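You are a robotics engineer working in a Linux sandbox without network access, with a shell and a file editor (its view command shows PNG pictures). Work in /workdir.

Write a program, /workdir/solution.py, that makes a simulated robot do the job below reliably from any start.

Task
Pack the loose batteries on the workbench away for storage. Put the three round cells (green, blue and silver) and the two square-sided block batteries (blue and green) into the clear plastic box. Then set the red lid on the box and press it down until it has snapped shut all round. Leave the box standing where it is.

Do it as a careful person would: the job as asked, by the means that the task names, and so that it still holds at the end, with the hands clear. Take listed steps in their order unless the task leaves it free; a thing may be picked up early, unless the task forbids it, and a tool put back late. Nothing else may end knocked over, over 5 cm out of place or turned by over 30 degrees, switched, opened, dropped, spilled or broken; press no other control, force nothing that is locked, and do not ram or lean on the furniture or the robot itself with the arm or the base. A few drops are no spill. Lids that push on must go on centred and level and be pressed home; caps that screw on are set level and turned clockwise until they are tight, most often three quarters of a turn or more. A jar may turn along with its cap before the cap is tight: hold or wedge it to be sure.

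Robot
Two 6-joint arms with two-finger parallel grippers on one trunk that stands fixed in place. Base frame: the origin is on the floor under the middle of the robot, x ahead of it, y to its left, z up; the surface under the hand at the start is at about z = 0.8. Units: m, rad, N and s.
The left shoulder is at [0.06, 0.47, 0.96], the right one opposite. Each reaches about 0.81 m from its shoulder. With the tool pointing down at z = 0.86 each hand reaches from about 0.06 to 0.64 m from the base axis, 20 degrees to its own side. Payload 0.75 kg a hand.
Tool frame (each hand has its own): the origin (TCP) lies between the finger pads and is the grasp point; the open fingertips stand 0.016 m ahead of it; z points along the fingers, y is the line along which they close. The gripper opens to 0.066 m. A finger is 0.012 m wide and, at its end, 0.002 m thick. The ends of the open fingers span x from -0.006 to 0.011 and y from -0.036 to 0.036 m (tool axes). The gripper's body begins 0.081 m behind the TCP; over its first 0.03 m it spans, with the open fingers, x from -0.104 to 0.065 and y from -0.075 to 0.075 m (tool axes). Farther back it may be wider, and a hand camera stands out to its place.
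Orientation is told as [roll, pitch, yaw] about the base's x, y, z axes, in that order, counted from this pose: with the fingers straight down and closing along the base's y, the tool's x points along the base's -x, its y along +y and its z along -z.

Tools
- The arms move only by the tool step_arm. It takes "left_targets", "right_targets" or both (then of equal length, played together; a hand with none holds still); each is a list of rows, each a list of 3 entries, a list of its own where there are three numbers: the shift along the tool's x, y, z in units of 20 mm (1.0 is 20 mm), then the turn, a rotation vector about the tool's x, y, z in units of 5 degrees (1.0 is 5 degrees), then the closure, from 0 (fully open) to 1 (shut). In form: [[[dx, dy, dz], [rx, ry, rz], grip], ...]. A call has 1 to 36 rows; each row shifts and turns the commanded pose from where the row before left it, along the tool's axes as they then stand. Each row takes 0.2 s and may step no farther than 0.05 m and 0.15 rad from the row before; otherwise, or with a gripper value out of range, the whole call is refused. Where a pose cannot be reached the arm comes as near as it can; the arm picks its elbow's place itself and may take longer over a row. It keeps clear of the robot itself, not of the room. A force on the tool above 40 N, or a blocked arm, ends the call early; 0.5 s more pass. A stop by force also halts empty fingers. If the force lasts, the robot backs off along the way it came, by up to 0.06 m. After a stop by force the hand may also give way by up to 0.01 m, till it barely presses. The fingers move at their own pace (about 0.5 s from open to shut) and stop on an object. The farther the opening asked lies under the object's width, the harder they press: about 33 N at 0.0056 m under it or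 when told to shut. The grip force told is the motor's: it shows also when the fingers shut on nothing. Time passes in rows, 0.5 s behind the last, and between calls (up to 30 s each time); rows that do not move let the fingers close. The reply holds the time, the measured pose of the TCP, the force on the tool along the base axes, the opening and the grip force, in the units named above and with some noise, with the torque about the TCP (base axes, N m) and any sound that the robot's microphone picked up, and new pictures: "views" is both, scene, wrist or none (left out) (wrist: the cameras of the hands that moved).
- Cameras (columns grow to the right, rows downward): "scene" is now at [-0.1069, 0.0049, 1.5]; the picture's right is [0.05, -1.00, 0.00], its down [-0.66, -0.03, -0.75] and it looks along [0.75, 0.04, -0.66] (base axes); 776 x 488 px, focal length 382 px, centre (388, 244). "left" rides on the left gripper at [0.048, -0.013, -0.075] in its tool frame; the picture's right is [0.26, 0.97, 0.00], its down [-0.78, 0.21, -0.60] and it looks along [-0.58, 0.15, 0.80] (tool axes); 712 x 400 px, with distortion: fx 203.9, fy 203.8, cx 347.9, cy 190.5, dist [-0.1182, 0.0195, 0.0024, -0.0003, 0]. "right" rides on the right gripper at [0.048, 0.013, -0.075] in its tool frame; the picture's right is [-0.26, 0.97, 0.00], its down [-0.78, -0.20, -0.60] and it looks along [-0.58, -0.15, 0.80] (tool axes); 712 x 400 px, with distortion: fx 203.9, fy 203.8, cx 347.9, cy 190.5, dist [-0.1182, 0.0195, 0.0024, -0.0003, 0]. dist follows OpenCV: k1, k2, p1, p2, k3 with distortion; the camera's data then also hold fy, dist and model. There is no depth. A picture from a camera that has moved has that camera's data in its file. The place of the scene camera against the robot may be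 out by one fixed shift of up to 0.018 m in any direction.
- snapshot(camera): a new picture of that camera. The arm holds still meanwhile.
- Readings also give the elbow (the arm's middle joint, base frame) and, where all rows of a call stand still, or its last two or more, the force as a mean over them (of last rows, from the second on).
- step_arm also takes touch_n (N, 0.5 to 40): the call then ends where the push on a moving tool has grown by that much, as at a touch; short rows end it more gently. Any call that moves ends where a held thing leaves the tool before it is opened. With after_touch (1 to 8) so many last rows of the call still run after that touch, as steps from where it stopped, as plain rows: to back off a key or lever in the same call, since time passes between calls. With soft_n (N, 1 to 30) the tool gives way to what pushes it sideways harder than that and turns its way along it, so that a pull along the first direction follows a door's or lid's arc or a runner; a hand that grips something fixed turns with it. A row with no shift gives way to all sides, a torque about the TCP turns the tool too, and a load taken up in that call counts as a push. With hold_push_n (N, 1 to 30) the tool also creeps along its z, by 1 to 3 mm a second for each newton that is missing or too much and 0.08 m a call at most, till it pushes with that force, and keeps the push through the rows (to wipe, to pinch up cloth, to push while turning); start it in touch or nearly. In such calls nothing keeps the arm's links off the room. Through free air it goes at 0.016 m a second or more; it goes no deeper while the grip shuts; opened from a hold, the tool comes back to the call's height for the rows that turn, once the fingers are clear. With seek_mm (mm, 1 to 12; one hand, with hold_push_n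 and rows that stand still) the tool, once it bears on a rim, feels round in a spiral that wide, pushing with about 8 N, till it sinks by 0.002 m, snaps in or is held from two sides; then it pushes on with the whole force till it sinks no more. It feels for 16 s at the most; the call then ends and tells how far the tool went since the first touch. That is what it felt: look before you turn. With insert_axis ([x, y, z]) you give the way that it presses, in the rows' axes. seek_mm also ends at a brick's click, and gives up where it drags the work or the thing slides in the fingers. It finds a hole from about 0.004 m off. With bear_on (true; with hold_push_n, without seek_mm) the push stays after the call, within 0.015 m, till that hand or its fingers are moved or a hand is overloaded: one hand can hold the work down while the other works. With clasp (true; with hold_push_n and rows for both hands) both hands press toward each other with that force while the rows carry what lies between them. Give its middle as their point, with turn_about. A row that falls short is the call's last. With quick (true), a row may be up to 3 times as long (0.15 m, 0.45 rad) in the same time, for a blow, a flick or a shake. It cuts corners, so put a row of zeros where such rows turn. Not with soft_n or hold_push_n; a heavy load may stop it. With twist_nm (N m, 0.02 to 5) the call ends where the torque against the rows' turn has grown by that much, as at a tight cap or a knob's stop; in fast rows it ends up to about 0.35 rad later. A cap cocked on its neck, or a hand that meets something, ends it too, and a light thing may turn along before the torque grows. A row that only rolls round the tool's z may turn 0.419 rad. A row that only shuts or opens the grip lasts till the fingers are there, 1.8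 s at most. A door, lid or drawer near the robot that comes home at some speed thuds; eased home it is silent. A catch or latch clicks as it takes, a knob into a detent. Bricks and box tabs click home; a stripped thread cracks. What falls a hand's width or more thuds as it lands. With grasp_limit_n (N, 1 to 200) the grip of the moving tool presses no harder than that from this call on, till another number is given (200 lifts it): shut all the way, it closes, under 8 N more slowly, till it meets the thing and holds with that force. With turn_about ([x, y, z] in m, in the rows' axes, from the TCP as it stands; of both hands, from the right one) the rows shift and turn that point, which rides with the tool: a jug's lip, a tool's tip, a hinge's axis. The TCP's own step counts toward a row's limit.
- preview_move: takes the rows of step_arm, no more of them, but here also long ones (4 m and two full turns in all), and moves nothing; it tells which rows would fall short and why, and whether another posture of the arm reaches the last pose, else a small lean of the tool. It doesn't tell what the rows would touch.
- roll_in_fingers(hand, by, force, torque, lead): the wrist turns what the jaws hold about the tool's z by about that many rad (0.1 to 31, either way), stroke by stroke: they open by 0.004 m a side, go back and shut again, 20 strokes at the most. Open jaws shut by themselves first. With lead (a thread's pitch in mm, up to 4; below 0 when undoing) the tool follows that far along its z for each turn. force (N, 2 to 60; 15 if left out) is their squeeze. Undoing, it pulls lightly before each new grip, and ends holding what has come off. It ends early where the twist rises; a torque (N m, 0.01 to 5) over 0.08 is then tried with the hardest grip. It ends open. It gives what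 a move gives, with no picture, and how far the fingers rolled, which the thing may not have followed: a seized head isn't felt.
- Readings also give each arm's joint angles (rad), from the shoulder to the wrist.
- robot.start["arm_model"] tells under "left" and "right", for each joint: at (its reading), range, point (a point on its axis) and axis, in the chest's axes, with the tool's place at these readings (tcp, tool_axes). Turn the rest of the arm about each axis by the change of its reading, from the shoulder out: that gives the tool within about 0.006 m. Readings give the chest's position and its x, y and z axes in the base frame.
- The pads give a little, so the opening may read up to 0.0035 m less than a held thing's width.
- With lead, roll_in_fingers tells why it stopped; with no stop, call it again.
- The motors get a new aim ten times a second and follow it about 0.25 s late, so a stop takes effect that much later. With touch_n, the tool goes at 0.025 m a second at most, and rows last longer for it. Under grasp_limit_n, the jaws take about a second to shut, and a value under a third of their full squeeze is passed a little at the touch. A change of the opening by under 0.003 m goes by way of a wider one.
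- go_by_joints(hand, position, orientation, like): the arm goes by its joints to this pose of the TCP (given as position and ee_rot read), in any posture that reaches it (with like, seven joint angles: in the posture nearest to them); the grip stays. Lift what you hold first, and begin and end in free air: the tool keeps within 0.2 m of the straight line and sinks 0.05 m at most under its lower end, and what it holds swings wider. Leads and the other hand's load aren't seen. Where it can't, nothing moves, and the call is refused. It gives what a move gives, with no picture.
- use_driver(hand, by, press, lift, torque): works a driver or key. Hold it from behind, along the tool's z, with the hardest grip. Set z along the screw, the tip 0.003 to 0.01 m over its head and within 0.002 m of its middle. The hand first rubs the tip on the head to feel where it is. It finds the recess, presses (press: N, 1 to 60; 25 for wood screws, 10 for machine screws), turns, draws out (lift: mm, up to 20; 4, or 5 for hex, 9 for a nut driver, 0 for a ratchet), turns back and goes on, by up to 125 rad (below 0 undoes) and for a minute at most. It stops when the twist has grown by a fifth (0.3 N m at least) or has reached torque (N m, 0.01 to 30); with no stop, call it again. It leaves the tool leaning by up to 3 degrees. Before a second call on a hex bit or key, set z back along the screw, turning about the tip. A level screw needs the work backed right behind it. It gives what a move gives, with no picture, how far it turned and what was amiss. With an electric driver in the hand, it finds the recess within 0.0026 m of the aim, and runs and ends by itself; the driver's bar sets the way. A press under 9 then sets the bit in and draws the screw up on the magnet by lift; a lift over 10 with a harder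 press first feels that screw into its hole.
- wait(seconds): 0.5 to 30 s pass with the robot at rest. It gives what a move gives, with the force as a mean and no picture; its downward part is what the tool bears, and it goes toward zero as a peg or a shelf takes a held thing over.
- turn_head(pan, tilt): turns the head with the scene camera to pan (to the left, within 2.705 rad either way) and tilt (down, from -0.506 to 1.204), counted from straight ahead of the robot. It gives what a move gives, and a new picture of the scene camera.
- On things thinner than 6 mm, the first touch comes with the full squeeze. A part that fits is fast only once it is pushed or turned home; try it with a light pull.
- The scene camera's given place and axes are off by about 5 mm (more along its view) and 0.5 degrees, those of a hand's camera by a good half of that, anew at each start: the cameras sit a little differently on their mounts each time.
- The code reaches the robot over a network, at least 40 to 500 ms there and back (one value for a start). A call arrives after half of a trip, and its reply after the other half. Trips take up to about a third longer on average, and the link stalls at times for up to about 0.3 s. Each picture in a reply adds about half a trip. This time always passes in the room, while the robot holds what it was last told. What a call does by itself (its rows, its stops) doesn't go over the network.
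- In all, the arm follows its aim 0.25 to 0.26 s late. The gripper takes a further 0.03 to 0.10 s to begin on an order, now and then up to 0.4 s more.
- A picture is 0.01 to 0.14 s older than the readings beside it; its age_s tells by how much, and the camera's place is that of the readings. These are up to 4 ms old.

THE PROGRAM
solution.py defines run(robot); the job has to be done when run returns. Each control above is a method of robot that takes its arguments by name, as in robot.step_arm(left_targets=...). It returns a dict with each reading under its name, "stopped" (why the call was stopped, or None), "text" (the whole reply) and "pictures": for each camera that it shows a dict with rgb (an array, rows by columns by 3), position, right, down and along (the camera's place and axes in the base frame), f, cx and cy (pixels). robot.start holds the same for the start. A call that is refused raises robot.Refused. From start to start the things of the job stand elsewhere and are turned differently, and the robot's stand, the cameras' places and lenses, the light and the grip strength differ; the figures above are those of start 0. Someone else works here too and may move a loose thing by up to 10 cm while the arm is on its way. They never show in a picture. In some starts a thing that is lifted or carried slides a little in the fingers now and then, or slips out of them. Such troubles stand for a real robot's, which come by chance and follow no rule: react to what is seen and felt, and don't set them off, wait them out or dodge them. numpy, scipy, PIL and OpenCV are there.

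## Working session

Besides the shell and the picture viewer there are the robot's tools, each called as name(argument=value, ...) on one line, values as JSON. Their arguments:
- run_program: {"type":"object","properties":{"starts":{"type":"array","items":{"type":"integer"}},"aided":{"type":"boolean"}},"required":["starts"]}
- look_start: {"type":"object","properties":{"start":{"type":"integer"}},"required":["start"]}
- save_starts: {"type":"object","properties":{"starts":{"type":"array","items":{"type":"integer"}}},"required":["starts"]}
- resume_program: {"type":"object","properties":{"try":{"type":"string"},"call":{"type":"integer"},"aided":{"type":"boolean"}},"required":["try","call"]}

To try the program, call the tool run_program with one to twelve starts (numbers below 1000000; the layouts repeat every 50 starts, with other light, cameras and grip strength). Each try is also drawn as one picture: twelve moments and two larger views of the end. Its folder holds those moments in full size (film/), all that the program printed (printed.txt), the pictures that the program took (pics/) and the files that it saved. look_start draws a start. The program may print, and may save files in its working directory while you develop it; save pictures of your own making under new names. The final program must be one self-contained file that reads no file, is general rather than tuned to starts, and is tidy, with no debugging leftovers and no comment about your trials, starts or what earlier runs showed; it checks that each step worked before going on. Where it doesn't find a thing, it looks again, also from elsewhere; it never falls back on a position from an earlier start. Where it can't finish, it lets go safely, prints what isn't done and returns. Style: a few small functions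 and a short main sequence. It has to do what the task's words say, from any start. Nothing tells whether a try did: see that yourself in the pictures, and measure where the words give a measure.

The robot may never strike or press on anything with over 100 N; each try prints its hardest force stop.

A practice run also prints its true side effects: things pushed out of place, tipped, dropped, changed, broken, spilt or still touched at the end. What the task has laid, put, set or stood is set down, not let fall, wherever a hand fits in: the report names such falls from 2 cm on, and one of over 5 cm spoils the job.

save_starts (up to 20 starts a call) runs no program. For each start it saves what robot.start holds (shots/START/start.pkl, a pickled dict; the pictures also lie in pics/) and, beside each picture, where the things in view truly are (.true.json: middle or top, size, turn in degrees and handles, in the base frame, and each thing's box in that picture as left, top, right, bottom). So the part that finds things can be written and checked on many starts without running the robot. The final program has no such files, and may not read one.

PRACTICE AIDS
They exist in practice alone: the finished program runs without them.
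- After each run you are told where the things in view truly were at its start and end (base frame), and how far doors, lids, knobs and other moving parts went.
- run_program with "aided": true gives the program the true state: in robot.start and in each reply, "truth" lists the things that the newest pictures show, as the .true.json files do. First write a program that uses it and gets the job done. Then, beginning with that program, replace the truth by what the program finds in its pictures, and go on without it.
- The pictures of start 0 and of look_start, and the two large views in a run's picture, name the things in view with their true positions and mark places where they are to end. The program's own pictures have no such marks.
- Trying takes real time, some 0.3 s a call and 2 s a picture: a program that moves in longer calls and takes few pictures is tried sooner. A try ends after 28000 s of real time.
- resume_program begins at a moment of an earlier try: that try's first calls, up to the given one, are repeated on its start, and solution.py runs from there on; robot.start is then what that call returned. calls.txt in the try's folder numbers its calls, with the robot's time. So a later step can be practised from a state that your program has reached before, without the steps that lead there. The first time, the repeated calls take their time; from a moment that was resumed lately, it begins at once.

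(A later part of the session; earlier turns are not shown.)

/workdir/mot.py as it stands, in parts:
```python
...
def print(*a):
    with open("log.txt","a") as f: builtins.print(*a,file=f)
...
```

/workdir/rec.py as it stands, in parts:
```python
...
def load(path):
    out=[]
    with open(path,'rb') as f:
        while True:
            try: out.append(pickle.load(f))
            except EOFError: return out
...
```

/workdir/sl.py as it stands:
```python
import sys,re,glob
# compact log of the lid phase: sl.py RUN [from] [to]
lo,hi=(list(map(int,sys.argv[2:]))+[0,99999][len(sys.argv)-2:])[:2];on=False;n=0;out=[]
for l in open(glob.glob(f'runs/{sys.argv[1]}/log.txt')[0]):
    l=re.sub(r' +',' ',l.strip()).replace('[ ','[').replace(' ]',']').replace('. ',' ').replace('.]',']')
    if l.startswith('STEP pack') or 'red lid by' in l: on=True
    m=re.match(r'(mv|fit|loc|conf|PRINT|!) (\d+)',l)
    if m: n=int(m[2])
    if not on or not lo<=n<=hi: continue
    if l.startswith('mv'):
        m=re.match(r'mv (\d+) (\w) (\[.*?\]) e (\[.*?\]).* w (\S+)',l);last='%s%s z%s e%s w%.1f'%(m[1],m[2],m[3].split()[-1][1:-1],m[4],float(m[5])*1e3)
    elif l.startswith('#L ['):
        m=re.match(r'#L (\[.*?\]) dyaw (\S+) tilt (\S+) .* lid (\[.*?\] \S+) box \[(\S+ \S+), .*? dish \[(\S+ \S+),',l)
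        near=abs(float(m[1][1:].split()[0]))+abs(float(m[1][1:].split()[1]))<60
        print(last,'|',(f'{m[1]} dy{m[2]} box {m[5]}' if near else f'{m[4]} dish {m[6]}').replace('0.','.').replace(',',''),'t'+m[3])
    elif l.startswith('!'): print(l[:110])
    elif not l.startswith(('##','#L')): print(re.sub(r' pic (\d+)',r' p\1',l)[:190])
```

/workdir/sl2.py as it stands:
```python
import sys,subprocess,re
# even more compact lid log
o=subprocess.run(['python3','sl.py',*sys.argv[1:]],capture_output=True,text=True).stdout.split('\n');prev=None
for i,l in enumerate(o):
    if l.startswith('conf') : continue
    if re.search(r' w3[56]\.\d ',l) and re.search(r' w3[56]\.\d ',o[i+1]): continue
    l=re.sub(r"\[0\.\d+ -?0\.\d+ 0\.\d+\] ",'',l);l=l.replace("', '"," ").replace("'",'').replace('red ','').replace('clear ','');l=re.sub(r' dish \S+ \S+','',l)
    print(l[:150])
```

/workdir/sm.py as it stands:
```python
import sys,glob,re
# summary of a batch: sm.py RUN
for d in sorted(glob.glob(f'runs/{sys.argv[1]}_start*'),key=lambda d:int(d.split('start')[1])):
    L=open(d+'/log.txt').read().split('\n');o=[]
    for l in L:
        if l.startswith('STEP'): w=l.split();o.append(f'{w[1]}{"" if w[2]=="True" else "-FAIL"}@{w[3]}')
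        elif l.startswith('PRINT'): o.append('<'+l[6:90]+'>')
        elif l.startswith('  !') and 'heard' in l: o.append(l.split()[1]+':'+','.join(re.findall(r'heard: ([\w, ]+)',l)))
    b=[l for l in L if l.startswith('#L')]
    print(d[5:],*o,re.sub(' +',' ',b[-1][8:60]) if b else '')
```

run_program(starts=[58,64,59,61,62,63,65,67,68,69,113,104], aided=true)

```text
start 58: the program ran to its end; ended at 769 s after 379 calls; force stops 0; side effects: none; picture: runs/047_start58/film.png
truly, at the start (base frame, m): green rechargeable cell middle [0.5, 0.1, 0.807], turned 0.0 degrees; clear spares box middle [0.39, -0.05, 0.83], turned -90.0 degrees; blue rechargeable cell middle [0.44, 0.1, 0.807], turned 0.0 degrees; silver rechargeable cell middle [0.38, 0.1, 0.807], turned 0.0 degrees; block battery middle [0.49, -0.032, 0.824], turned 47.0 degrees; block battery middle [0.527, -0.235, 0.824], turned -71.0 degrees; lid middle [0.41, -0.24, 0.85], turned -90.0 degrees; steel parts dish middle [0.41, -0.24, 0.821], turned -90.0 degrees; soldering iron cord middle [0.628, -0.045, 0.808]; brass wool tip cleaner middle [0.66, -0.215, 0.814], turned -90.0 degrees; red spare board middle [0.6, 0.095, 0.804], turned -79.0 degrees
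truly, at the end (base frame, m): clear spares box middle [0.39, -0.052, 0.83], turned -90.0 degrees; blue rechargeable cell middle [0.386, -0.106, 0.811], turned 75.0 degrees; purple spare board middle [0.595, -0.505, 0.804], turned -113.0 degrees; steel parts dish middle [0.41, -0.24, 0.821], turned -90.0 degrees; black spare board middle [0.595, 0.405, 0.804], turned -116.0 degrees; pliers middle [0.681, -0.571, 0.807], turned 2.0 degrees; circuit board with a cold joint middle [0.65, -0.33, 0.806], turned -84.0 degrees
truly, parts that move: heat dial turns from -125 (shut) to 125 (open) degrees: -125 at the start, -125 to -125 on the way, -125 at the end; soldering station switch turns from -10 (shut) to 10 (open) degrees: -10 at the start, -10 to -10 on the way, -10 at the end; parts scale tare button slides from 0 (shut) to 2 (open) mm: -0 at the start, -0 to -0 on the way, -0 at the end
pack: the fingers missed the blue cell

start 64: the program ran to its end; ended at 1156 s after 639 calls; force stops 1, the hardest at 40 N; side effects: none; picture: runs/047_start64/film.png
truly, at the start (base frame, m): green rechargeable cell middle [0.45, 0.2, 0.807], turned 0.0 degrees; clear spares box middle [0.343, 0.093, 0.83], turned 171.0 degrees; blue rechargeable cell middle [0.39, 0.2, 0.807], turned 0.0 degrees; silver rechargeable cell middle [0.33, 0.2, 0.807], turned 0.0 degrees; block battery middle [0.514, 0.069, 0.824], turned 172.0 degrees; block battery middle [0.467, 0.108, 0.824], turned -146.0 degrees; lid middle [0.36, -0.14, 0.85], turned -90.0 degrees; steel parts dish middle [0.36, -0.14, 0.821], turned -90.0 degrees; soldering iron cord middle [0.578, 0.055, 0.808]; red spare board middle [0.55, 0.195, 0.804], turned -79.0 degrees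; brass wool tip cleaner middle [0.61, -0.115, 0.814], turned -90.0 degrees; circuit board with a cold joint middle [0.6, -0.23, 0.806], turned -84.0 degrees; soldering iron middle [0.7, -0.035, 0.838], turned 90.0 degrees
truly, at the end (base frame, m): green rechargeable cell middle [0.363, 0.088, 0.811], turned 175.0 degrees; clear spares box middle [0.349, 0.089, 0.83], turned 175.0 degrees; blue rechargeable cell middle [0.388, 0.086, 0.811], turned 173.0 degrees; silver rechargeable cell middle [0.402, 0.084, 0.811], turned -7.0 degrees; block battery middle [0.305, 0.094, 0.828], turned -5.0 degrees; block battery middle [0.342, 0.078, 0.828], turned -94.0 degrees; parts scale tare button middle [0.574, -0.625, 0.819], slid to -0.0 (shut 0.0, open 0.002); purple spare board middle [0.545, -0.405, 0.804], turned -113.0 degrees; pliers middle [0.631, -0.472, 0.807], turned 2.0 degrees; parts scale middle [0.66, -0.57, 0.809], turned -90.0 degrees
truly, parts that move: parts scale tare button slides from 0 (shut) to 2 (open) mm: -0 at the start, -0 to -0 on the way, -0 at the end; heat dial turns from -125 (shut) to 125 (open) degrees: -125 at the start, -125 to -125 on the way, -125 at the end; soldering station switch turns from -10 (shut) to 10 (open) degrees: -10 at the start, -10 to -10 on the way, -10 at the end; fume fan switch turns from -10 (shut) to 10 (open) degrees: -10 at the start, -10 to -10 on the way, -10 at the end; fan rotor turns from 0 (shut) to 360 (open) degrees: -0 at the start, -0 to -0 on the way, -0 at the end
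cover: the right arm did not arrive
cover: the fingers missed the red lid
cover: the fingers missed the red lid
cover: no way to take the lid to the box
cover: stopped in row 6 (left hand): the force on the tool passed its limit at 40 N (the readings are from after the stop); the commanded pose is now the measured one
Not done: the lid is not on the box.

start 59: the program ran to its end; ended at 781 s after 367 calls; force stops 0; side effects: none; picture: runs/047_start59/film.png
truly, at the start (base frame, m): green rechargeable cell middle [0.45, 0.1, 0.807], turned 0.0 degrees; clear spares box middle [0.318, -0.051, 0.83], turned -89.0 degrees; blue rechargeable cell middle [0.39, 0.1, 0.807], turned 0.0 degrees; silver rechargeable cell middle [0.33, 0.1, 0.807], turned 0.0 degrees; block battery middle [0.48, -0.056, 0.824], turned 115.0 degrees; block battery middle [0.467, -0.101, 0.824], turned 95.0 degrees; lid middle [0.36, -0.24, 0.85], turned -90.0 degrees; steel parts dish middle [0.36, -0.24, 0.821], turned -90.0 degrees; red spare board middle [0.55, 0.095, 0.804], turned -79.0 degrees; soldering iron cord middle [0.578, -0.045, 0.808]; touch stylus middle [0.631, 0.231, 0.804], turned 104.0 degrees; marker pen middle [0.61, 0.33, 0.809], turned -20.0 degrees; cross screwdriver middle [0.69, 0.155, 0.815], turned -6.0 degrees; black spare board middle [0.545, 0.405, 0.804], turned -116.0 degrees; soldering station switch middle [0.684, 0.038, 0.827], turned to -10.0 degrees (shut -10.0, open 10.0); heat dial middle [0.68, 0.0, 0.83], turned to -125.0 degrees (shut -125.0, open 125.0)
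truly, at the end (base frame, m): clear spares box middle [0.313, -0.056, 0.83], turned -88.0 degrees; purple spare board middle [0.545, -0.505, 0.804], turned -113.0 degrees; black spare board middle [0.545, 0.405, 0.804], turned -116.0 degrees; steel parts dish middle [0.361, -0.238, 0.821], turned -89.0 degrees; pliers middle [0.631, -0.571, 0.807], turned 2.0 degrees; circuit board with a cold joint middle [0.6, -0.33, 0.806], turned -84.0 degrees; marker pen middle [0.61, 0.33, 0.809], turned -20.0 degrees; wing nut middle [0.558, -0.265, 0.807], turned -50.0 degrees; flux pen middle [0.654, -0.413, 0.807], turned -97.0 degrees; parts scale middle [0.66, -0.67, 0.809], turned -90.0 degrees
truly, parts that move: soldering station switch turns from -10 (shut) to 10 (open) degrees: -10 at the start, -10 to -10 on the way, -10 at the end; heat dial turns from -125 (shut) to 125 (open) degrees: -125 at the start, -125 to -125 on the way, -125 at the end; parts scale tare button slides from 0 (shut) to 2 (open) mm: -0 at the start, -0 to -0 on the way, -0 at the end

start 61: the program ran to its end; ended at 818 s after 360 calls; force stops 0; side effects: none; picture: runs/047_start61/film.png
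truly, at the start (base frame, m): green rechargeable cell middle [0.4, 0.2, 0.807], turned 0.0 degrees; clear spares box middle [0.322, 0.068, 0.83], turned 90.0 degrees; blue rechargeable cell middle [0.34, 0.2, 0.807], turned 0.0 degrees; silver rechargeable cell middle [0.28, 0.2, 0.807], turned 0.0 degrees; block battery middle [0.461, 0.194, 0.824], turned -19.0 degrees; block battery middle [0.437, 0.024, 0.824], turned -83.0 degrees; lid middle [0.31, -0.14, 0.85], turned -90.0 degrees; steel parts dish middle [0.31, -0.14, 0.821], turned -90.0 degrees; soldering iron cord middle [0.528, 0.055, 0.808]; red spare board middle [0.5, 0.195, 0.804], turned -79.0 degrees; brass wool tip cleaner middle [0.56, -0.115, 0.814], turned -90.0 degrees; touch stylus middle [0.581, 0.331, 0.804], turned 104.0 degrees; soldering iron middle [0.65, -0.035, 0.838], turned 90.0 degrees; circuit board with a cold joint middle [0.55, -0.23, 0.806], turned -84.0 degrees; cross screwdriver middle [0.64, 0.255, 0.815], turned -6.0 degrees; marker pen middle [0.56, 0.43, 0.809], turned -20.0 degrees
truly, at the end (base frame, m): clear spares box middle [0.324, 0.052, 0.83], turned 91.0 degrees; black spare board middle [0.495, 0.505, 0.804], turned -116.0 degrees; parts scale tare button middle [0.524, -0.625, 0.819], slid to -0.0 (shut 0.0, open 0.002); purple spare board middle [0.495, -0.405, 0.804], turned -113.0 degrees; pliers middle [0.581, -0.471, 0.807], turned 2.0 degrees; marker pen middle [0.56, 0.43, 0.809], turned -20.0 degrees; parts scale middle [0.61, -0.57, 0.809], turned -90.0 degrees; touch stylus middle [0.581, 0.331, 0.804], turned 104.0 degrees; stub aerial middle [0.647, 0.433, 0.804], turned 14.0 degrees; flux pen middle [0.604, -0.313, 0.807], turned -97.0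 degrees; usb extender middle [0.681, 0.451, 0.804], turned -17.0 degrees; circuit board with a cold joint middle [0.55, -0.23, 0.806], turned -84.0 degrees
truly, parts that move: parts scale tare button slides from 0 (shut) to 2 (open) mm: -0 at the start, -0 to -0 on the way, -0 at the end; heat dial turns from -125 (shut) to 125 (open) degrees: -125 at the start, -125 to -125 on the way, -125 at the end; soldering station switch turns from -10 (shut) to 10 (open) degrees: -10 at the start, -10 to -10 on the way, -10 at the end; fume fan switch turns from -10 (shut) to 10 (open) degrees: -10 at the start, -10 to -10 on the way, -10 at the end; charger spring contact slides from 0 (shut) to 4 (open) mm: -0 at the start, -0 to -0 on the way, -0 at the end
pack: the fingers missed the silver cell

start 62: the program ran to its end; ended at 751 s after 337 calls; force stops 0; side effects: none; picture: runs/047_start62/film.png
truly, at the start (base frame, m): green rechargeable cell middle [0.5, 0.15, 0.807], turned 0.0 degrees; clear spares box middle [0.39, 0.0, 0.83], turned -90.0 degrees; blue rechargeable cell middle [0.44, 0.15, 0.807], turned 0.0 degrees; silver rechargeable cell middle [0.38, 0.15, 0.807], turned 0.0 degrees; block battery middle [0.531, 0.031, 0.824], turned 138.0 degrees; block battery middle [0.473, 0.032, 0.824], turned 92.0 degrees; lid middle [0.41, -0.19, 0.85], turned -90.0 degrees; steel parts dish middle [0.41, -0.19, 0.821], turned -90.0 degrees; red spare board middle [0.6, 0.145, 0.804], turned -79.0 degrees
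truly, at the end (base frame, m): clear spares box middle [0.388, -0.004, 0.83], turned -89.0 degrees; purple spare board middle [0.595, -0.455, 0.804], turned -113.0 degrees; black spare board middle [0.595, 0.455, 0.804], turned -116.0 degrees; steel parts dish middle [0.411, -0.19, 0.821], turned -89.0 degrees; pliers middle [0.681, -0.521, 0.807], turned 2.0 degrees; marker pen middle [0.66, 0.38, 0.809], turned -20.0 degrees
truly, parts that move: heat dial turns from -125 (shut) to 125 (open) degrees: -125 at the start, -125 to -125 on the way, -125 at the end; soldering station switch turns from -10 (shut) to 10 (open) degrees: -10 at the start, -10 to -10 on the way, -10 at the end; parts scale tare button slides from 0 (shut) to 2 (open) mm: -0 at the start, -0 to -0 on the way, -0 at the end

start 63: the program ran to its end; ended at 853 s after 406 calls; force stops 0; side effects: none; picture: runs/047_start63/film.png
truly, at the start (base frame, m): green rechargeable cell middle [0.45, 0.1, 0.807], turned 0.0 degrees; clear spares box middle [0.327, -0.036, 0.83], turned 109.0 degrees; blue rechargeable cell middle [0.39, 0.1, 0.807], turned 0.0 degrees; silver rechargeable cell middle [0.33, 0.1, 0.807], turned 0.0 degrees; block battery middle [0.51, 0.066, 0.824], turned 113.0 degrees; block battery middle [0.494, -0.23, 0.824], turned 77.0 degrees; lid middle [0.36, -0.24, 0.85], turned -90.0 degrees; steel parts dish middle [0.36, -0.24, 0.821], turned -90.0 degrees; red spare board middle [0.55, 0.095, 0.804], turned -79.0 degrees; soldering iron cord middle [0.578, -0.045, 0.808]; touch stylus middle [0.631, 0.231, 0.804], turned 104.0 degrees; cross screwdriver middle [0.69, 0.155, 0.815], turned -6.0 degrees; brass wool tip cleaner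 middle [0.61, -0.215, 0.814], turned -90.0 degrees; marker pen middle [0.61, 0.33, 0.809], turned -20.0 degrees; soldering station switch middle [0.684, 0.038, 0.827], turned to -10.0 degrees (shut -10.0, open 10.0); heat dial middle [0.68, 0.0, 0.83], turned to -125.0 degrees (shut -125.0, open 125.0)
truly, at the end (base frame, m): clear spares box middle [0.334, -0.039, 0.83], turned 109.0 degrees; purple spare board middle [0.545, -0.505, 0.804], turned -113.0 degrees; black spare board middle [0.545, 0.405, 0.804], turned -116.0 degrees; steel parts dish middle [0.36, -0.24, 0.821], turned -90.0 degrees; pliers middle [0.631, -0.571, 0.807], turned 2.0 degrees; parts scale tare button middle [0.574, -0.725, 0.819], slid to -0.0 (shut 0.0, open 0.002); circuit board with a cold joint middle [0.6, -0.33, 0.806], turned -84.0 degrees; marker pen middle [0.61, 0.33, 0.809], turned -20.0 degrees; wing nut middle [0.558, -0.265, 0.807], turned -50.0 degrees; flux pen middle [0.654, -0.413, 0.807], turned -97.0 degrees; parts scale middle [0.66, -0.67, 0.809], turned -90.0 degrees
truly, parts that move: soldering station switch turns from -10 (shut) to 10 (open) degrees: -10 at the start, -10 to -10 on the way, -10 at the end; heat dial turns from -125 (shut) to 125 (open) degrees: -125 at the start, -125 to -125 on the way, -125 at the end; parts scale tare button slides from 0 (shut) to 2 (open) mm: -0 at the start, -0 to -0 on the way, -0 at the end
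pack: the fingers missed the blue cell
pack: the green block slipped out of the fingers

start 65: the program ran to its end; ended at 848 s after 436 calls; force stops 0; side effects: none; picture: runs/047_start65/film.png
truly, at the start (base frame, m): green rechargeable cell middle [0.45, 0.2, 0.807], turned 0.0 degrees; clear spares box middle [0.337, 0.098, 0.83], turned -10.0 degrees; blue rechargeable cell middle [0.39, 0.2, 0.807], turned 0.0 degrees; silver rechargeable cell middle [0.33, 0.2, 0.807], turned 0.0 degrees; block battery middle [0.507, -0.013, 0.824], turned -78.0 degrees; block battery middle [0.433, -0.022, 0.824], turned -178.0 degrees; lid middle [0.36, -0.14, 0.85], turned -90.0 degrees; steel parts dish middle [0.36, -0.14, 0.821], turned -90.0 degrees; soldering iron cord middle [0.578, 0.055, 0.808]; red spare board middle [0.55, 0.195, 0.804], turned -79.0 degrees; brass wool tip cleaner middle [0.61, -0.115, 0.814], turned -90.0 degrees; circuit board with a cold joint middle [0.6, -0.23, 0.806], turned -84.0 degrees; soldering iron middle [0.7, -0.035, 0.838], turned 90.0 degrees
truly, at the end (base frame, m): clear spares box middle [0.347, 0.088, 0.83], turned -9.0 degrees; black spare board middle [0.545, 0.505, 0.804], turned -116.0 degrees; purple spare board middle [0.545, -0.405, 0.804], turned -113.0 degrees; marker pen middle [0.61, 0.43, 0.809], turned -20.0 degrees; pliers middle [0.631, -0.471, 0.807], turned 2.0 degrees; parts scale middle [0.66, -0.57, 0.809], turned -90.0 degrees; touch stylus middle [0.631, 0.331, 0.804], turned 104.0 degrees; stub aerial middle [0.697, 0.433, 0.804], turned 14.0 degrees
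truly, parts that move: parts scale tare button slides from 0 (shut) to 2 (open) mm: -0 at the start, -0 to -0 on the way, -0 at the end; heat dial turns from -125 (shut) to 125 (open) degrees: -125 at the start, -125 to -125 on the way, -125 at the end; soldering station switch turns from -10 (shut) to 10 (open) degrees: -10 at the start, -10 to -10 on the way, -10 at the end; fan rotor turns from 0 (shut) to 360 (open) degrees: -0 at the start, -0 to -0 on the way, -0 at the end
pack: the fingers missed the green cell

start 67: the program ran to its end; ended at 915 s after 461 calls; force stops 0; side effects: none; picture: runs/047_start67/film.png
truly, at the start (base frame, m): green rechargeable cell middle [0.5, 0.1, 0.807], turned 0.0 degrees; clear spares box middle [0.386, -0.037, 0.83], turned 146.0 degrees; blue rechargeable cell middle [0.44, 0.1, 0.807], turned 0.0 degrees; silver rechargeable cell middle [0.38, 0.1, 0.807], turned 0.0 degrees; block battery middle [0.549, -0.026, 0.824], turned -44.0 degrees; block battery middle [0.51, -0.159, 0.824], turned 100.0 degrees; lid middle [0.41, -0.24, 0.85], turned -90.0 degrees; steel parts dish middle [0.41, -0.24, 0.821], turned -90.0 degrees; red spare board middle [0.6, 0.095, 0.804], turned -79.0 degrees; soldering iron cord middle [0.628, -0.045, 0.808]; touch stylus middle [0.681, 0.231, 0.804], turned 104.0 degrees; black spare board middle [0.595, 0.405, 0.804], turned -116.0 degrees
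truly, at the end (base frame, m): green rechargeable cell middle [0.379, -0.028, 0.811], turned 137.0 degrees; clear spares box middle [0.38, -0.028, 0.83], turned 148.0 degrees; blue rechargeable cell middle [0.401, -0.046, 0.811], turned -45.0 degrees; silver rechargeable cell middle [0.425, -0.052, 0.811], turned 154.0 degrees; block battery middle [0.363, -0.004, 0.828], turned -32.0 degrees; purple spare board middle [0.595, -0.505, 0.804], turned -113.0 degrees; steel parts dish middle [0.416, -0.245, 0.821], turned -89.0 degrees; black spare board middle [0.595, 0.405, 0.804], turned -116.0 degrees; pliers middle [0.681, -0.572, 0.807], turned 2.0 degrees
truly, parts that move: parts scale tare button slides from 0 (shut) to 2 (open) mm: -0 at the start, -0 to -0 on the way, -0 at the end; heat dial turns from -125 (shut) to 125 (open) degrees: -125 at the start, -125 to -125 on the way, -125 at the end; soldering station switch turns from -10 (shut) to 10 (open) degrees: -10 at the start, -10 to -10 on the way, -10 at the end; fan rotor turns from 0 (shut) to 360 (open) degrees: -0 at the start, -0 to -0 on the way, -0 at the end
cover: the fingers missed the red lid

start 68: the program ran to its end; ended at 895 s after 454 calls; force stops 0; side effects: none; picture: runs/047_start68/film.png
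truly, at the start (base frame, m): green rechargeable cell middle [0.4, 0.2, 0.807], turned 0.0 degrees; clear spares box middle [0.287, 0.042, 0.83], turned -2.0 degrees; blue rechargeable cell middle [0.34, 0.2, 0.807], turned 0.0 degrees; silver rechargeable cell middle [0.28, 0.2, 0.807], turned 0.0 degrees; block battery middle [0.46, 0.021, 0.824], turned -26.0 degrees; block battery middle [0.463, -0.042, 0.824], turned 139.0 degrees; lid middle [0.31, -0.14, 0.85], turned -90.0 degrees; steel parts dish middle [0.31, -0.14, 0.821], turned -90.0 degrees; soldering iron cord middle [0.528, 0.055, 0.808]; red spare board middle [0.5, 0.195, 0.804], turned -79.0 degrees; brass wool tip cleaner middle [0.56, -0.115, 0.814], turned -90.0 degrees; soldering iron middle [0.65, -0.035, 0.838], turned 90.0 degrees; circuit board with a cold joint middle [0.55, -0.23, 0.806], turned -84.0 degrees; heat dial middle [0.63, 0.1, 0.83], turned to -125.0 degrees (shut -125.0, open 125.0); touch stylus middle [0.581, 0.331, 0.804], turned 104.0 degrees; solder reel middle [0.645, -0.115, 0.813], turned -77.0 degrees
truly, at the end (base frame, m): clear spares box middle [0.295, 0.031, 0.83], turned -2.0 degrees; black spare board middle [0.495, 0.505, 0.804], turned -116.0 degrees; purple spare board middle [0.495, -0.405, 0.804], turned -113.0 degrees; marker pen middle [0.56, 0.43, 0.809], turned -20.0 degrees; pliers middle [0.581, -0.471, 0.807], turned 2.0 degrees; parts scale middle [0.61, -0.57, 0.809], turned -90.0 degrees; touch stylus middle [0.581, 0.331, 0.804], turned 104.0 degrees; stub aerial middle [0.647, 0.433, 0.804], turned 14.0 degrees; usb extender middle [0.681, 0.452, 0.804], turned -17.0 degrees; flux pen middle [0.604, -0.313, 0.807], turned -97.0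 degrees; red spare board middle [0.5, 0.195, 0.804], turned -79.0 degrees; circuit board with a cold joint middle [0.55, -0.23, 0.806], turned -84.0 degrees
truly, parts that move: heat dial turns from -125 (shut) to 125 (open) degrees: -125 at the start, -125 to -125 on the way, -125 at the end; parts scale tare button slides from 0 (shut) to 2 (open) mm: -0 at the start, -0 to -0 on the way, -0 at the end; soldering station switch turns from -10 (shut) to 10 (open) degrees: -10 at the start, -10 to -10 on the way, -10 at the end; fan rotor turns from 0 (shut) to 360 (open) degrees: -0 at the start, -0 to -0 on the way, -0 at the end
pack: the fingers missed the blue cell

start 69: the program ran to its end; ended at 944 s after 429 calls; force stops 0; side effects: none; picture: runs/047_start69/film.png
truly, at the start (base frame, m): green rechargeable cell middle [0.5, 0.15, 0.807], turned 0.0 degrees; clear spares box middle [0.385, -0.002, 0.83], turned 35.0 degrees; blue rechargeable cell middle [0.44, 0.15, 0.807], turned 0.0 degrees; silver rechargeable cell middle [0.38, 0.15, 0.807], turned 0.0 degrees; block battery middle [0.549, 0.163, 0.824], turned -166.0 degrees; block battery middle [0.536, -0.005, 0.824], turned 169.0 degrees; lid middle [0.41, -0.19, 0.85], turned -90.0 degrees; steel parts dish middle [0.41, -0.19, 0.821], turned -90.0 degrees; soldering iron cord middle [0.628, 0.005, 0.808]; brass wool tip cleaner middle [0.66, -0.165, 0.814], turned -90.0 degrees; circuit board with a cold joint middle [0.65, -0.28, 0.806], turned -84.0 degrees
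truly, at the end (base frame, m): green rechargeable cell middle [0.383, -0.007, 0.811], turned 29.0 degrees; clear spares box middle [0.376, -0.002, 0.83], turned 34.0 degrees; blue rechargeable cell middle [0.342, -0.019, 0.811], turned 33.0 degrees; silver rechargeable cell middle [0.332, -0.031, 0.811], turned 34.0 degrees; block battery middle [0.394, 0.023, 0.828], turned -124.0 degrees; purple spare board middle [0.595, -0.455, 0.804], turned -113.0 degrees; black spare board middle [0.595, 0.455, 0.804], turned -116.0 degrees; steel parts dish middle [0.41, -0.19, 0.821], turned -90.0 degrees; pliers middle [0.681, -0.521, 0.807], turned 2.0 degrees; marker pen middle [0.66, 0.38, 0.809], turned -20.0 degrees
truly, parts that move: parts scale tare button slides from 0 (shut) to 2 (open) mm: -0 at the start, -0 to -0 on the way, -0 at the end; heat dial turns from -125 (shut) to 125 (open) degrees: -125 at the start, -125 to -125 on the way, -125 at the end; soldering station switch turns from -10 (shut) to 10 (open) degrees: -10 at the start, -10 to -10 on the way, -10 at the end
pack: no way to set the green cell down in the box

start 113: the program ran to its end; ended at 718 s after 342 calls; force stops 0; side effects: none; picture: runs/047_start113/film.png
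truly, at the start (base frame, m): green rechargeable cell middle [0.45, 0.1, 0.807], turned 0.0 degrees; clear spares box middle [0.327, -0.036, 0.83], turned 109.0 degrees; blue rechargeable cell middle [0.39, 0.1, 0.807], turned 0.0 degrees; silver rechargeable cell middle [0.33, 0.1, 0.807], turned 0.0 degrees; block battery middle [0.51, 0.066, 0.824], turned 113.0 degrees; block battery middle [0.494, -0.23, 0.824], turned 77.0 degrees; lid middle [0.36, -0.24, 0.85], turned -90.0 degrees; steel parts dish middle [0.36, -0.24, 0.821], turned -90.0 degrees; red spare board middle [0.55, 0.095, 0.804], turned -79.0 degrees; soldering iron cord middle [0.578, -0.045, 0.808]
truly, at the end (base frame, m): clear spares box middle [0.334, -0.04, 0.83], turned 111.0 degrees; purple spare board middle [0.545, -0.505, 0.804], turned -113.0 degrees; black spare board middle [0.545, 0.405, 0.804], turned -116.0 degrees; steel parts dish middle [0.36, -0.24, 0.821], turned -90.0 degrees; pliers middle [0.631, -0.571, 0.807], turned 2.0 degrees; circuit board with a cold joint middle [0.6, -0.33, 0.806], turned -84.0 degrees; marker pen middle [0.61, 0.33, 0.809], turned -20.0 degrees; wing nut middle [0.558, -0.265, 0.807], turned -50.0 degrees; flux pen middle [0.654, -0.413, 0.807], turned -97.0 degrees; parts scale middle [0.66, -0.67, 0.809], turned -90.0 degrees; large washer middle [0.553, -0.225, 0.801], turned -10.0 degrees
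truly, parts that move: parts scale tare button slides from 0 (shut) to 2 (open) mm: -0 at the start, -0 to -0 on the way, -0 at the end; heat dial turns from -125 (shut) to 125 (open) degrees: -125 at the start, -125 to -125 on the way, -125 at the end; soldering station switch turns from -10 (shut) to 10 (open) degrees: -10 at the start, -10 to -10 on the way, -10 at the end; fan rotor turns from 0 (shut) to 360 (open) degrees: -0 at the start, -0 to -0 on the way, -0 at the end

start 104: the program ran to its end; ended at 837 s after 408 calls; force stops 0; side effects: none; picture: runs/047_start104/film.png
truly, at the start (base frame, m): green rechargeable cell middle [0.5, 0.2, 0.807], turned 0.0 degrees; clear spares box middle [0.411, 0.044, 0.83], turned 154.0 degrees; blue rechargeable cell middle [0.44, 0.2, 0.807], turned 0.0 degrees; silver rechargeable cell middle [0.38, 0.2, 0.807], turned 0.0 degrees; block battery middle [0.561, 0.082, 0.824], turned -128.0 degrees; block battery middle [0.554, -0.061, 0.824], turned -131.0 degrees; lid middle [0.41, -0.14, 0.85], turned -90.0 degrees; steel parts dish middle [0.41, -0.14, 0.821], turned -90.0 degrees; red spare board middle [0.6, 0.195, 0.804], turned -79.0 degrees; soldering iron cord middle [0.628, 0.055, 0.808]; brass wool tip cleaner middle [0.66, -0.115, 0.814], turned -90.0 degrees; circuit board with a cold joint middle [0.65, -0.23, 0.806], turned -84.0 degrees; touch stylus middle [0.681, 0.331, 0.804], turned 104.0 degrees; heat dial middle [0.73, 0.1, 0.83], turned to -125.0 degrees (shut -125.0, open 125.0); cross screwdriver middle [0.74, 0.255, 0.815], turned -6.0 degrees; marker pen middle [0.66, 0.43, 0.809], turned -20.0 degrees
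truly, at the end (base frame, m): clear spares box middle [0.413, 0.043, 0.83], turned 155.0 degrees; blue rechargeable cell middle [0.448, 0.029, 0.811], turned -19.0 degrees; silver rechargeable cell middle [0.461, 0.022, 0.811], turned 161.0 degrees; black spare board middle [0.595, 0.505, 0.804], turned -116.0 degrees; purple spare board middle [0.595, -0.405, 0.804], turned -113.0 degrees; marker pen middle [0.66, 0.43, 0.809], turned -20.0 degrees; pliers middle [0.681, -0.471, 0.807], turned 2.0 degrees
truly, parts that move: heat dial turns from -125 (shut) to 125 (open) degrees: -125 at the start, -125 to -125 on the way, -125 at the end; parts scale tare button slides from 0 (shut) to 2 (open) mm: -0 at the start, -0 to -0 on the way, -0 at the end; soldering station switch turns from -10 (shut) to 10 (open) degrees: -10 at the start, -10 to -10 on the way, -10 at the end; fume fan switch turns from -10 (shut) to 10 (open) degrees: -10 at the start, -10 to -10 on the way, -10 at the end; fan rotor turns from 0 (shut) to 360 (open) degrees: -0 at the start, -0 to -0 on the way, -0 at the end
```

```bash
cd /workdir && python3 sm.py 047; python3 sl2.py runs/047_start64 | head -120
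```

```text
047_start58 survey@55 <95 pack: the fingers missed the blue cell> pack@239 cover@347 351:snap press@379 rest@379 [ 0. 0. 29.] dyaw 0.0 tilt 0 [0.851, 0.868] lid [0.
047_start59 survey@58 pack@216 cover@324 331:snap press@367 rest@367 [ 0. 0. 29.] dyaw 0.0 tilt 0 [0.851, 0.868] lid [0.
047_start61 survey@59 <71 pack: the fingers missed the silver cell> pack@233 cover@332 335:snap press@360 rest@360 [ 0. 0. 29.] dyaw 1.0 tilt 0 [0.851, 0.868] lid [0.
047_start62 survey@57 pack@191 cover@299 303:snap press@337 rest@337 [ 0. 0. 29.] dyaw -1.0 tilt 0 [0.851, 0.868] lid [0
047_start63 survey@57 <94 pack: the fingers missed the blue cell> <167 pack: the green block slipped out of the fingers> pack@266 cover@372 375:snap press@406 rest@406 [ 0. 0. 29.] dyaw 0.0 tilt 0 [0.851, 0.868] lid [0.
047_start64 survey@56 pack@192 <335 cover: the right arm did not arrive> <412 cover: the fingers missed the red lid> <467 cover: the fingers missed the red lid> <594 cover: no way to take the lid to the box> <633 cover: stopped in row 6 (left hand): the force on the tool passed its limit at 4> cover-FAIL@633 <633 Not done: the lid is not on the box.> rest@639 [-167. -52.8 -19. ] dyaw -49.0 tilt 178 [0.799, 0
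047_start65 survey@56 <120 pack: the fingers missed the green cell> pack@225 cover@394 401:snap press@436 rest@436 [ 0. 0. 29.] dyaw 0.0 tilt 0 [0.851, 0.868] lid [0.
047_start67 survey@56 pack@198 <307 cover: the fingers missed the red lid> 412:snap cover@430 press@461 rest@461 [ 0. 0. 31.] dyaw 0.0 tilt 0 [0.852, 0.869] lid [0.
047_start68 survey@59 <96 pack: the fingers missed the blue cell> pack@236 cover@424 428:snap press@454 rest@454 [ 0. 0. 29.] dyaw 0.0 tilt 0 [0.851, 0.868] lid [0.
047_start69 survey@57 <159 pack: no way to set the green cell down in the box> pack@266 377:snap cover@397 press@429 rest@429 [-0.8 0.6 31. ] dyaw 0.0 tilt 0 [0.852, 0.869] lid 
047_start104 survey@57 pack@197 cover@379 382:snap press@408 rest@408 [ 0. 0. 29.] dyaw 0.0 tilt 0 [0.851, 0.868] lid [0.
047_start113 survey@58 pack@202 cover@306 309:snap press@342 rest@342 [ 0. 0. 29.] dyaw 0.0 tilt 0 [0.851, 0.868] lid [0.
```

View /workdir/runs/047_start64/film.png

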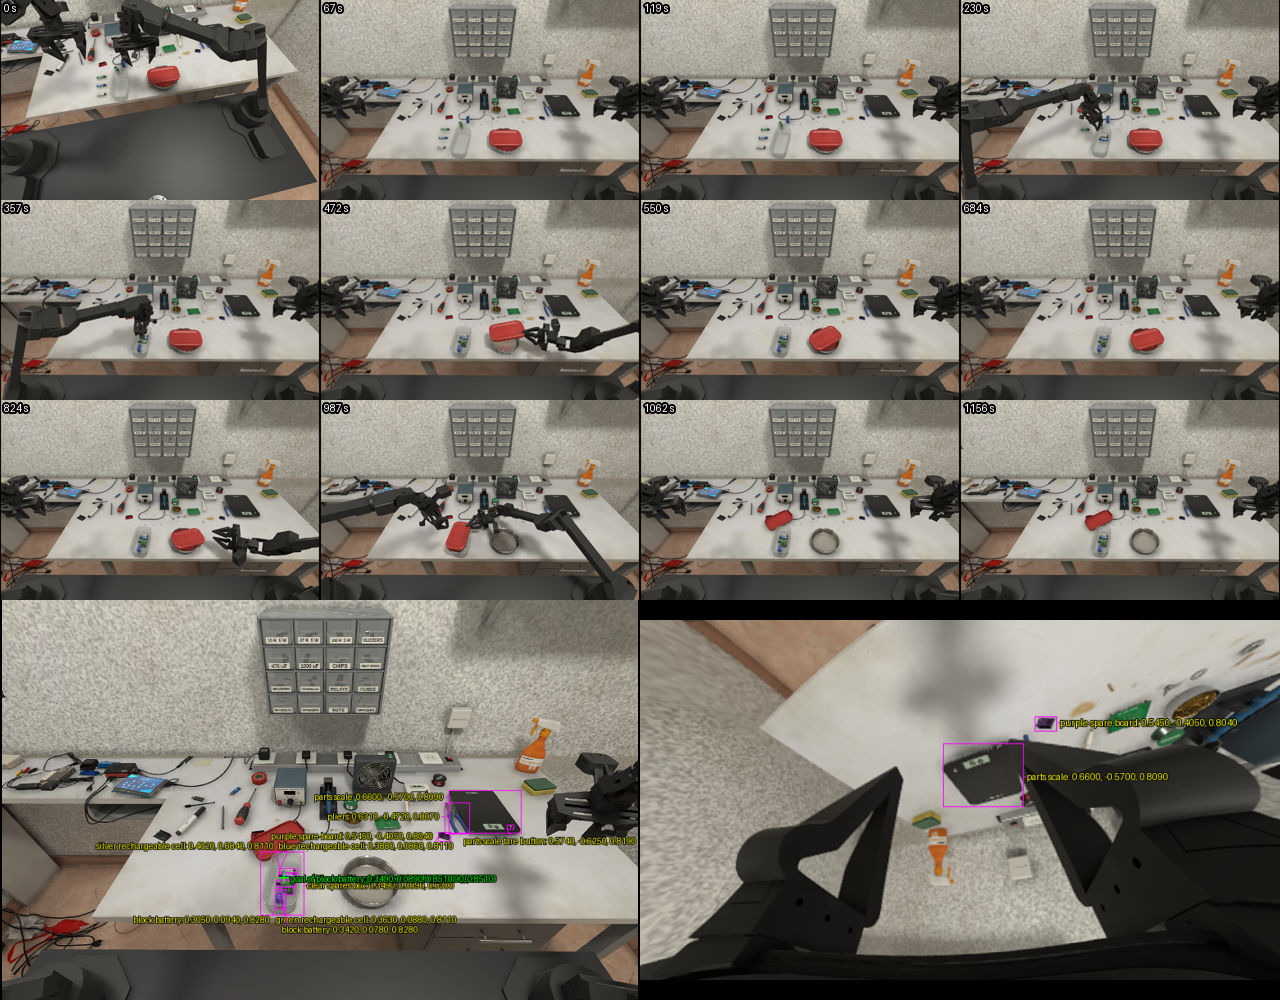

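```bash
cd /workdir && cat sl.py; python3 sl2.py 047_start64 192 470 | cut -c1-140 | head -150
```

```text
import sys,re,glob
# compact log of the lid phase: sl.py RUN [from] [to]
lo,hi=(list(map(int,sys.argv[2:]))+[0,99999][len(sys.argv)-2:])[:2];on=False;n=0;out=[]
for l in open(glob.glob(f'runs/{sys.argv[1]}/log.txt')[0]):
    l=re.sub(r' +',' ',l.strip()).replace('[ ','[').replace(' ]',']').replace('. ',' ').replace('.]',']')
    if l.startswith('STEP pack') or 'red lid by' in l: on=True
    m=re.match(r'(mv|fit|loc|conf|PRINT|!) (\d+)',l)
    if m: n=int(m[2])
    if not on or not lo<=n<=hi: continue
    if l.startswith('mv'):
        m=re.match(r'mv (\d+) (\w) (\[.*?\]) e (\[.*?\]).* w (\S+)',l);last='%s%s z%s e%s w%.1f'%(m[1],m[2],m[3].split()[-1][1:-1],m[4],float(m[5])*1e3)
    elif l.startswith('#L ['):
        m=re.match(r'#L (\[.*?\]) dyaw (\S+) tilt (\S+) .* lid (\[.*?\] \S+) box \[(\S+ \S+), .*? dish \[(\S+ \S+),',l)
        near=abs(float(m[1][1:].split()[0]))+abs(float(m[1][1:].split()[1]))<60
        print(last,'|',(f'{m[1]} dy{m[2]} box {m[5]}' if near else f'{m[4]} dish {m[6]}').replace('0.','.').replace(',',''),'t'+m[3])
    elif l.startswith('!'): print(l[:110])
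    elif not l.startswith(('##','#L')): print(re.sub(r' pic (\d+)',r' p\1',l)[:190])
STEP pack True 192 t 376.1
loc 211 p52 lid True 0.54 yaw 89.9 tilt 0.0 ERR [-1.2 -1.6 -0.1] -0.1 tt 0 [103/237 93/228 187/248 82/240 46/72] 8.1s
fit 211 p52 lid by [0 -0 -0] [0 -0 0] yaw 90.2 tilt 0.2 ERR [-0.9 -1.8 -0.2] 0.2 tt 0 s0.59
loc 211 p52 box True 0.35 yaw 172.3 tilt 0.0 ERR [-1.5 -2.7 -0.2] 0.3 tt 0 [85/295 46/139 3/7 0/0 244/344] 5.5s
fit 219 p54 lid by [0.6 -0.3 -1.2] [-0.3 -0.8 -0.3] yaw 89.9 tilt 0.9 ERR [-0.3 -2.1 -1.4] -0.1 tt 0 [112/217]
226r z.851 e[-0.1 0.2 -0] w36.0 | [.36 -.14 .85] -9.0 t0
228r z.8531 e[0.7 1 2.1] w19.2 | [.359 -.14 .851] -9.0 t0
230r z.8708 ew17.2 | [.352 -.138 .859] -84.0 t8
232r z.8722 e[-0.4 0.6 1.4] w16.8 | [.352 -.137 .86] -84.0 t9
234r z.8725 ew16.0 | [.352 -.137 .861] -84.0 t8
236r z.9335 e[0.4 0.3 2.6] w16.0 | [.352 -.138 .922] -84.0 t8
238r z.9298 e[-0.9 -0.3 -1] w16.0 | [.351 -.144 .919] -54.0 t8
fit 248 p68 lid by [-8 -5 -3] [-3 1 6] yaw 126.5 tilt 10.6 ERR [-0.9 -1.8 -0.6] 0.5 tt 11 s0.60
249r z.9362 e[1.5 -0.8 0.4] w16.0 | [.361 -.139 .926] -6.0 t8
251r z.8858 e[-0 0.8 0] w16.0 | [.359 -.137 .875] -6.0 t8
253r z.8712 e[1.1 0.9 0.5] w16.0 | [.36 -.138 .86] -6.0 t8
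255r z.8757 e[1.9 -0.2 4.5] w64.8 | [.362 -.141 .856] -59.0 t3
loc 278 p77 lid True 0.59 yaw 120.8 tilt 0.0 ERR [-1.1 -1.9 -0.1] -0.2 tt 0 [97/228 72/220 139/257 152/242 37/70] 3.4s
fit 278 p77 lid by [0 0 -0] [0 -0 0] yaw 120.9 tilt 0.4 ERR [-0.9 -1.9 -0.3] -0.1 tt 0 s0.57
loc 278 p77 box True 0.29 yaw 172.5 tilt 0.0 ERR [-1.3 -2.8 -0.2] 0.5 tt 0 [76/302 48/139 92/344 10/13 255/344] 7.8s
fit 285 p79 lid by [0.1 -0.4 -0.1] [0.2 -0.5 -0.2] yaw 120.7 tilt 1.0 ERR [-0.8 -2.4 -0.4] -0.3 tt 0 [74/189]
298r z.8534 e[-0.9 0.7 1.5] w36.0 | [.362 -.14 .85] -59.0 t0
300r z.8536 ew18.4 | [.362 -.141 .853] -59.0 t3
302r z.8696 e[-0.3 1.8 0.4] w17.2 | [.37 -.14 .861] -66.0 t7
304r z.8706 e[-0.8 0.8 1] w16.8 | [.368 -.139 .861] -66.0 t8
306r z.8707 e[-0.2 0.9 0.1] w16.0 | [.368 -.139 .861] -66.0 t8
308r z.9316 e[0.8 0 1.9] w15.6 | [.371 -.142 .917] -66.0 t11
310r z.9314 e[2.6 -1 1.7] w15.6 | [-8.5 -4.2 83] dy-7.0 box .349 .09 t12
fit 320 p96 lid by [5 5 -4] [-4 -2 -7] yaw 165.4 tilt 12.7 ERR [-0.4 -1.6 0.5] 0.4 tt 12 s0.58
loc 320 p96 box True 0.27 yaw 172.3 tilt 0.0 ERR [-1.4 -2.5 -0.2] 0.3 tt 0 [122/162 42/107] 1.5s
! 321 step_arm None [right hand out of reach, approached as far as the arm can: row 5 (row 5: joint 2 at its 
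321r z.8936 e[0.8 -1.5 4.8] w15.6 | [2.5 -3.7 55] dy-1.0 box .349 .09 t6
fit 328 p100 lid by [0 -0 -1] [-0 0 -0] yaw 170.8 tilt 6.1 ERR [-0.6 -1.5 -0] -0.2 tt 6 s0.59
! 329 step_arm None [right hand out of reach, approached as far as the arm can: row 1 (row 1: joint 2 at its 
329r z.8893 e[-1 -2.1 0.2] w15.6 | [4.4 -2.4 51] dy-1.0 box .349 .09 t5
331r z.8839 e[-4.5 -3.7 -5.2] w15.6 | [8.1 .1 47] dy-1.0 box .349 .09 t4
! 333 step_arm None [right hand out of reach, approached as far as the arm can: row 1 (row 1: joint 2 at its 
333r z.8822 e[-5.3 -4.1 -6.9] w15.6 | [8.9 1.3 46] dy-1.0 box .349 .09 t4
PRINT 335 cover: the right arm did not arrive
337r z.8941 e[-6.4 -4.6 -16.4] w15.6 | [15.1 7.2 57] dy-1.0 box .348 .09 t4
340r z.9427 e[-8.1 -1 -3] w15.6 | [.362 -.142 .924] -66.0 t14
342r z.9353 e[-7 -1.9 -0.4] w15.6 | [.363 -.142 .917] -66.0 t14
344r z.9348 e[-6.6 -3 -0.8] w15.6 | [.363 -.143 .917] -66.0 t13
346r z.9341 e[-5.6 -3.3 -1.5] w15.6 | [.365 -.143 .916] -67.0 t13
348r z.9321 e[-6.5 -3.6 -3.5] w15.6 | [.364 -.144 .914] -66.0 t14
350r z.9334 e[-6.3 -4 -2.2] w15.6 | [.364 -.144 .915] -66.0 t13
352r z.8862 e[-5.3 -6.5 0.6] w15.6 | [.365 -.146 .87] -67.0 t11
354r z.8737 e[-8.7 -2.9 3.1] w16.0 | [.362 -.141 .864] -68.0 t7
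356r z.8736 e[-7.2 -4.8 3] w16.0 | [.363 -.143 .865] -68.0 t6
358r z.8681 e[-8.2 -4.9 -5.5] w34.4 | [.359 -.147 .855] -7.0 t6
loc 380 p119 lid True 0.61 yaw 108.1 tilt 0.0 ERR [-1.9 -1.2 -0.1] 0.1 tt 0 [125/242 52/225 140/258 156/245 42/71] 2.9s
fit 380 p119 lid by [0 0 -0] [0 -0 -0] yaw 108.1 tilt 0.4 ERR [-1.5 -1.2 -0.4] 0.1 tt 0 s0.58
loc 380 p119 box True 0.32 yaw 172.2 tilt 0.0 ERR [-0.5 -2.8 -0.2] 0.2 tt 0 [91/284 52/130 99/344 0/0 250/344] 4.2s
fit 390 p121 lid by [0.3 -0.8 -1.4] [-0.2 -0.5 -0.2] yaw 107.8 tilt 0.9 ERR [-1.2 -2 -1.8] -0.2 tt 0 [88/166]
403r z.8509 e[-6.6 -6.8 -0.1] w36.0 | [.356 -.149 .85] -72.0 t0
405r z.8452 e[-9.2 -6.9 -5.7] w0.0 | [.356 -.152 .854] -71.0 t5
407r z.8698 e[-6.6 -6.1 -0.5] w0.0 | [.356 -.152 .854] -71.0 t5
409r z.8642 e[-7.6 -6.1 -5.6] w0.0 | [.356 -.152 .854] -71.0 t5
411r z.8594 e[-6.8 -6.4 -4.8] w0.0 | [.356 -.152 .854] -71.0 t5
PRINT 412 cover: the fingers missed the lid
loc 434 p137 lid True 0.40 yaw 104.5 tilt 0.0 ERR [1.3 0.2 -4.1] -4.5 tt 5 [42/228 33/227 21/240 92/217 40/71] 3.2s
fit 434 p137 lid by [-3 -1 3] [5 0 4] yaw 108.6 tilt 4.6 ERR [-1.6 -1.2 -1.1] -0.4 tt 5 s0.60
loc 434 p137 box True 0.30 yaw 172.5 tilt 0.0 ERR [-0.4 -2.9 -0.2] 0.5 tt 0 [75/285 41/121 89/343 3/6 246/344] 4.4s
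fit 445 p139 lid by [-0.3 -0.2 0.5] [0.4 -0.4 -0.5] yaw 108.1 tilt 5.0 ERR [-1.9 -1.4 -0.6] -0.9 tt 5 [94/201]
458r z.8484 e[-6.5 -6.7 -0.4] w36.0 | [.356 -.152 .854] -71.0 t5
460r z.8452 e[-8.3 -7.2 -3.2] w0.0 | [.356 -.152 .854] -71.0 t5
462r z.8655 e[-7.1 -6.3 -0.2] w0.0 | [.356 -.152 .854] -71.0 t5
464r z.8593 e[-8.3 -6.4 -6.3] w0.0 | [.356 -.152 .854] -71.0 t5
466r z.8542 e[-8.5 -6.4 -5.1] w0.0 | [.356 -.152 .854] -71.0 t5
PRINT 467 cover: the fingers missed the lid
! 469 step_arm None ["right hand out of reach, approached as far as the arm can: row 2 (row 2: the arm would m
```

```bash
cd /workdir && grep -h '^  !' runs/047_start64/log.txt | cut -c1-520; grep -h 'out of reach' runs/04[4-7]_start*/log.txt | wc -l; grep -l 'out of reach' runs/04[4-7]_start*/log.txt; grep -E '^    mv (310|32[0-9]|33[0-9]) r' runs/047_start64/log.txt | cut -c1-200; python3 -c "
import pickle
s=pickle.load(open('shots/0/start.pkl','rb'))
for j in s['arm_model']['right']: print(j, s['arm_model']['right'][j] if isinstance(s['arm_model']['right'],dict) else '')
"
```

```text
  ! 321 step_arm None ['right hand out of reach, approached as far as the arm can: row 5 (row 5: joint 2 at its end (1 is at the shoulder); short by 0.007 m and 0.035 rad)']
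  ! 329 step_arm None ['right hand out of reach, approached as far as the arm can: row 1 (row 1: joint 2 at its end (1 is at the shoulder); short by 0.007 m and 0.017 rad)']
  ! 333 step_arm None ['right hand out of reach, approached as far as the arm can: row 1 (row 1: joint 2 at its end (1 is at the shoulder); short by 0.006 m and 0.017 rad)']
  ! 469 step_arm None ["right hand out of reach, approached as far as the arm can: row 2 (row 2: the arm would meet the robot's body; short by 0.004 m and 0.0 rad)"]
  ! 633 step_arm stopped in row 6 (left hand): the force on the tool passed its limit at 40 N (the readings are from after the stop); the commanded pose is now the measured one ['stops so far: 1, the hardest at 40 N', 'stopped in row 6 (left hand): the force on the tool passed its limit at 40 N (the readings are from after the stop); the commanded pose is now the measured one']
  ! 634 step_arm None ['stops so far: 1, the hardest at 40 N']
  ! 635 step_arm None ['stops so far: 1, the hardest at 40 N']
  ! 637 step_arm None ['stops so far: 1, the hardest at 40 N']
  ! 638 step_arm None ['stops so far: 1, the hardest at 40 N']
  ! 639 step_arm None ['stops so far: 1, the hardest at 40 N']
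16
runs/046_start64/log.txt
runs/047_start59/log.txt
runs/047_start64/log.txt
    mv 310 r [0.4169 0.0322 0.9314] e [ 2.6 -1.   1.7] [-0.1 -0.5 -0.7] q [0.62 0.99 0.95 1.48 1.4  2.69] F [-12.0, -9.2, 0.5] w 0.0156 t 599.0
    mv 321 r [0.4135 0.0383 0.8936] e [ 0.8 -1.5  4.8] [-1.1 -1.3 -1.7] q [0.62 1.22 0.69 1.54 1.54 2.75] F [-22.8, -16.8, 6.3] w 0.0156 t 613.1
    mv 329 r [0.4118 0.038  0.8893] e [-1.  -2.1  0.2] [-1.7 -0.8 -1.5] q [0.62 1.23 0.69 1.54 1.55 2.75] F [4.5, 4.6, 2.7] w 0.0156 t 618.3
    mv 331 r [0.4083 0.0364 0.8839] e [-4.5 -3.7 -5.2] [-1.7  0.3 -1.3] q [0.63 1.23 0.71 1.54 1.55 2.74] F [-18.8, -14.3, 5.1] w 0.0156 t 619.6
    mv 333 r [0.4075 0.0359 0.8822] e [-5.3 -4.1 -6.9] [-1.8  0.4 -1.1] q [0.63 1.23 0.72 1.54 1.56 2.74] F [-16.4, -12.0, 6.4] w 0.0156 t 620.5
    mv 335 r [0.4054 0.0347 0.8796] e [-7.4 -5.3 -9.5] [-1.2  1.1 -1. ] q [0.63 1.23 0.73 1.56 1.56 2.72] F [-13.7, -10.5, 4.4] w 0.0156 t 621.7
    mv 337 r [0.3993 0.0304 0.8941] e [ -6.4  -4.6 -16.4] [-2.5  1.9 -0.9] q [0.63 1.13 0.86 1.54 1.54 2.75] F [0.6, -1.1, -2.0] w 0.0156 t 629.0
at [0.88279, 0.16441, 0.0, 1.40412, 0.0, 1.58301, 0.88087]
range [[-3.05433, 3.05433], [-1.81514, 1.22173], [0.0, 0.0], [0.03491, 3.10669], [-3.05433, 3.05433], [-1.8326, 2.19911], [-3.05433, 3.05433]]
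point [[0.06, -0.47, -0.0481], [0.06, -0.47, 0.0], [0.06, -0.47, 0.0], [0.1285, -0.3867, 0.2862], [0.2555, -0.2322, 0.2867], [0.319, -0.1549, 0.2869], [0.3183, -0.1557, 0.1822]]
axis [[0.0, 0.0, 1.0], [-0.7725, 0.635, 0.0], [0.0, 0.0, 0.0], [-0.7725, 0.635, 0.0], [0.635, 0.7725, 0.0023], [-0.7725, 0.635, 0.0001], [-0.0063, -0.0076, -1.0]]
slides [False, False, False, False, False, False, False]
tcp [0.3178, -0.1564, 0.0872]
tool_axes [[-1.0, -0.001, 0.0055], [-0.001, 1.0, -0.0076], [-0.0055, -0.0076, -1.0]]
```

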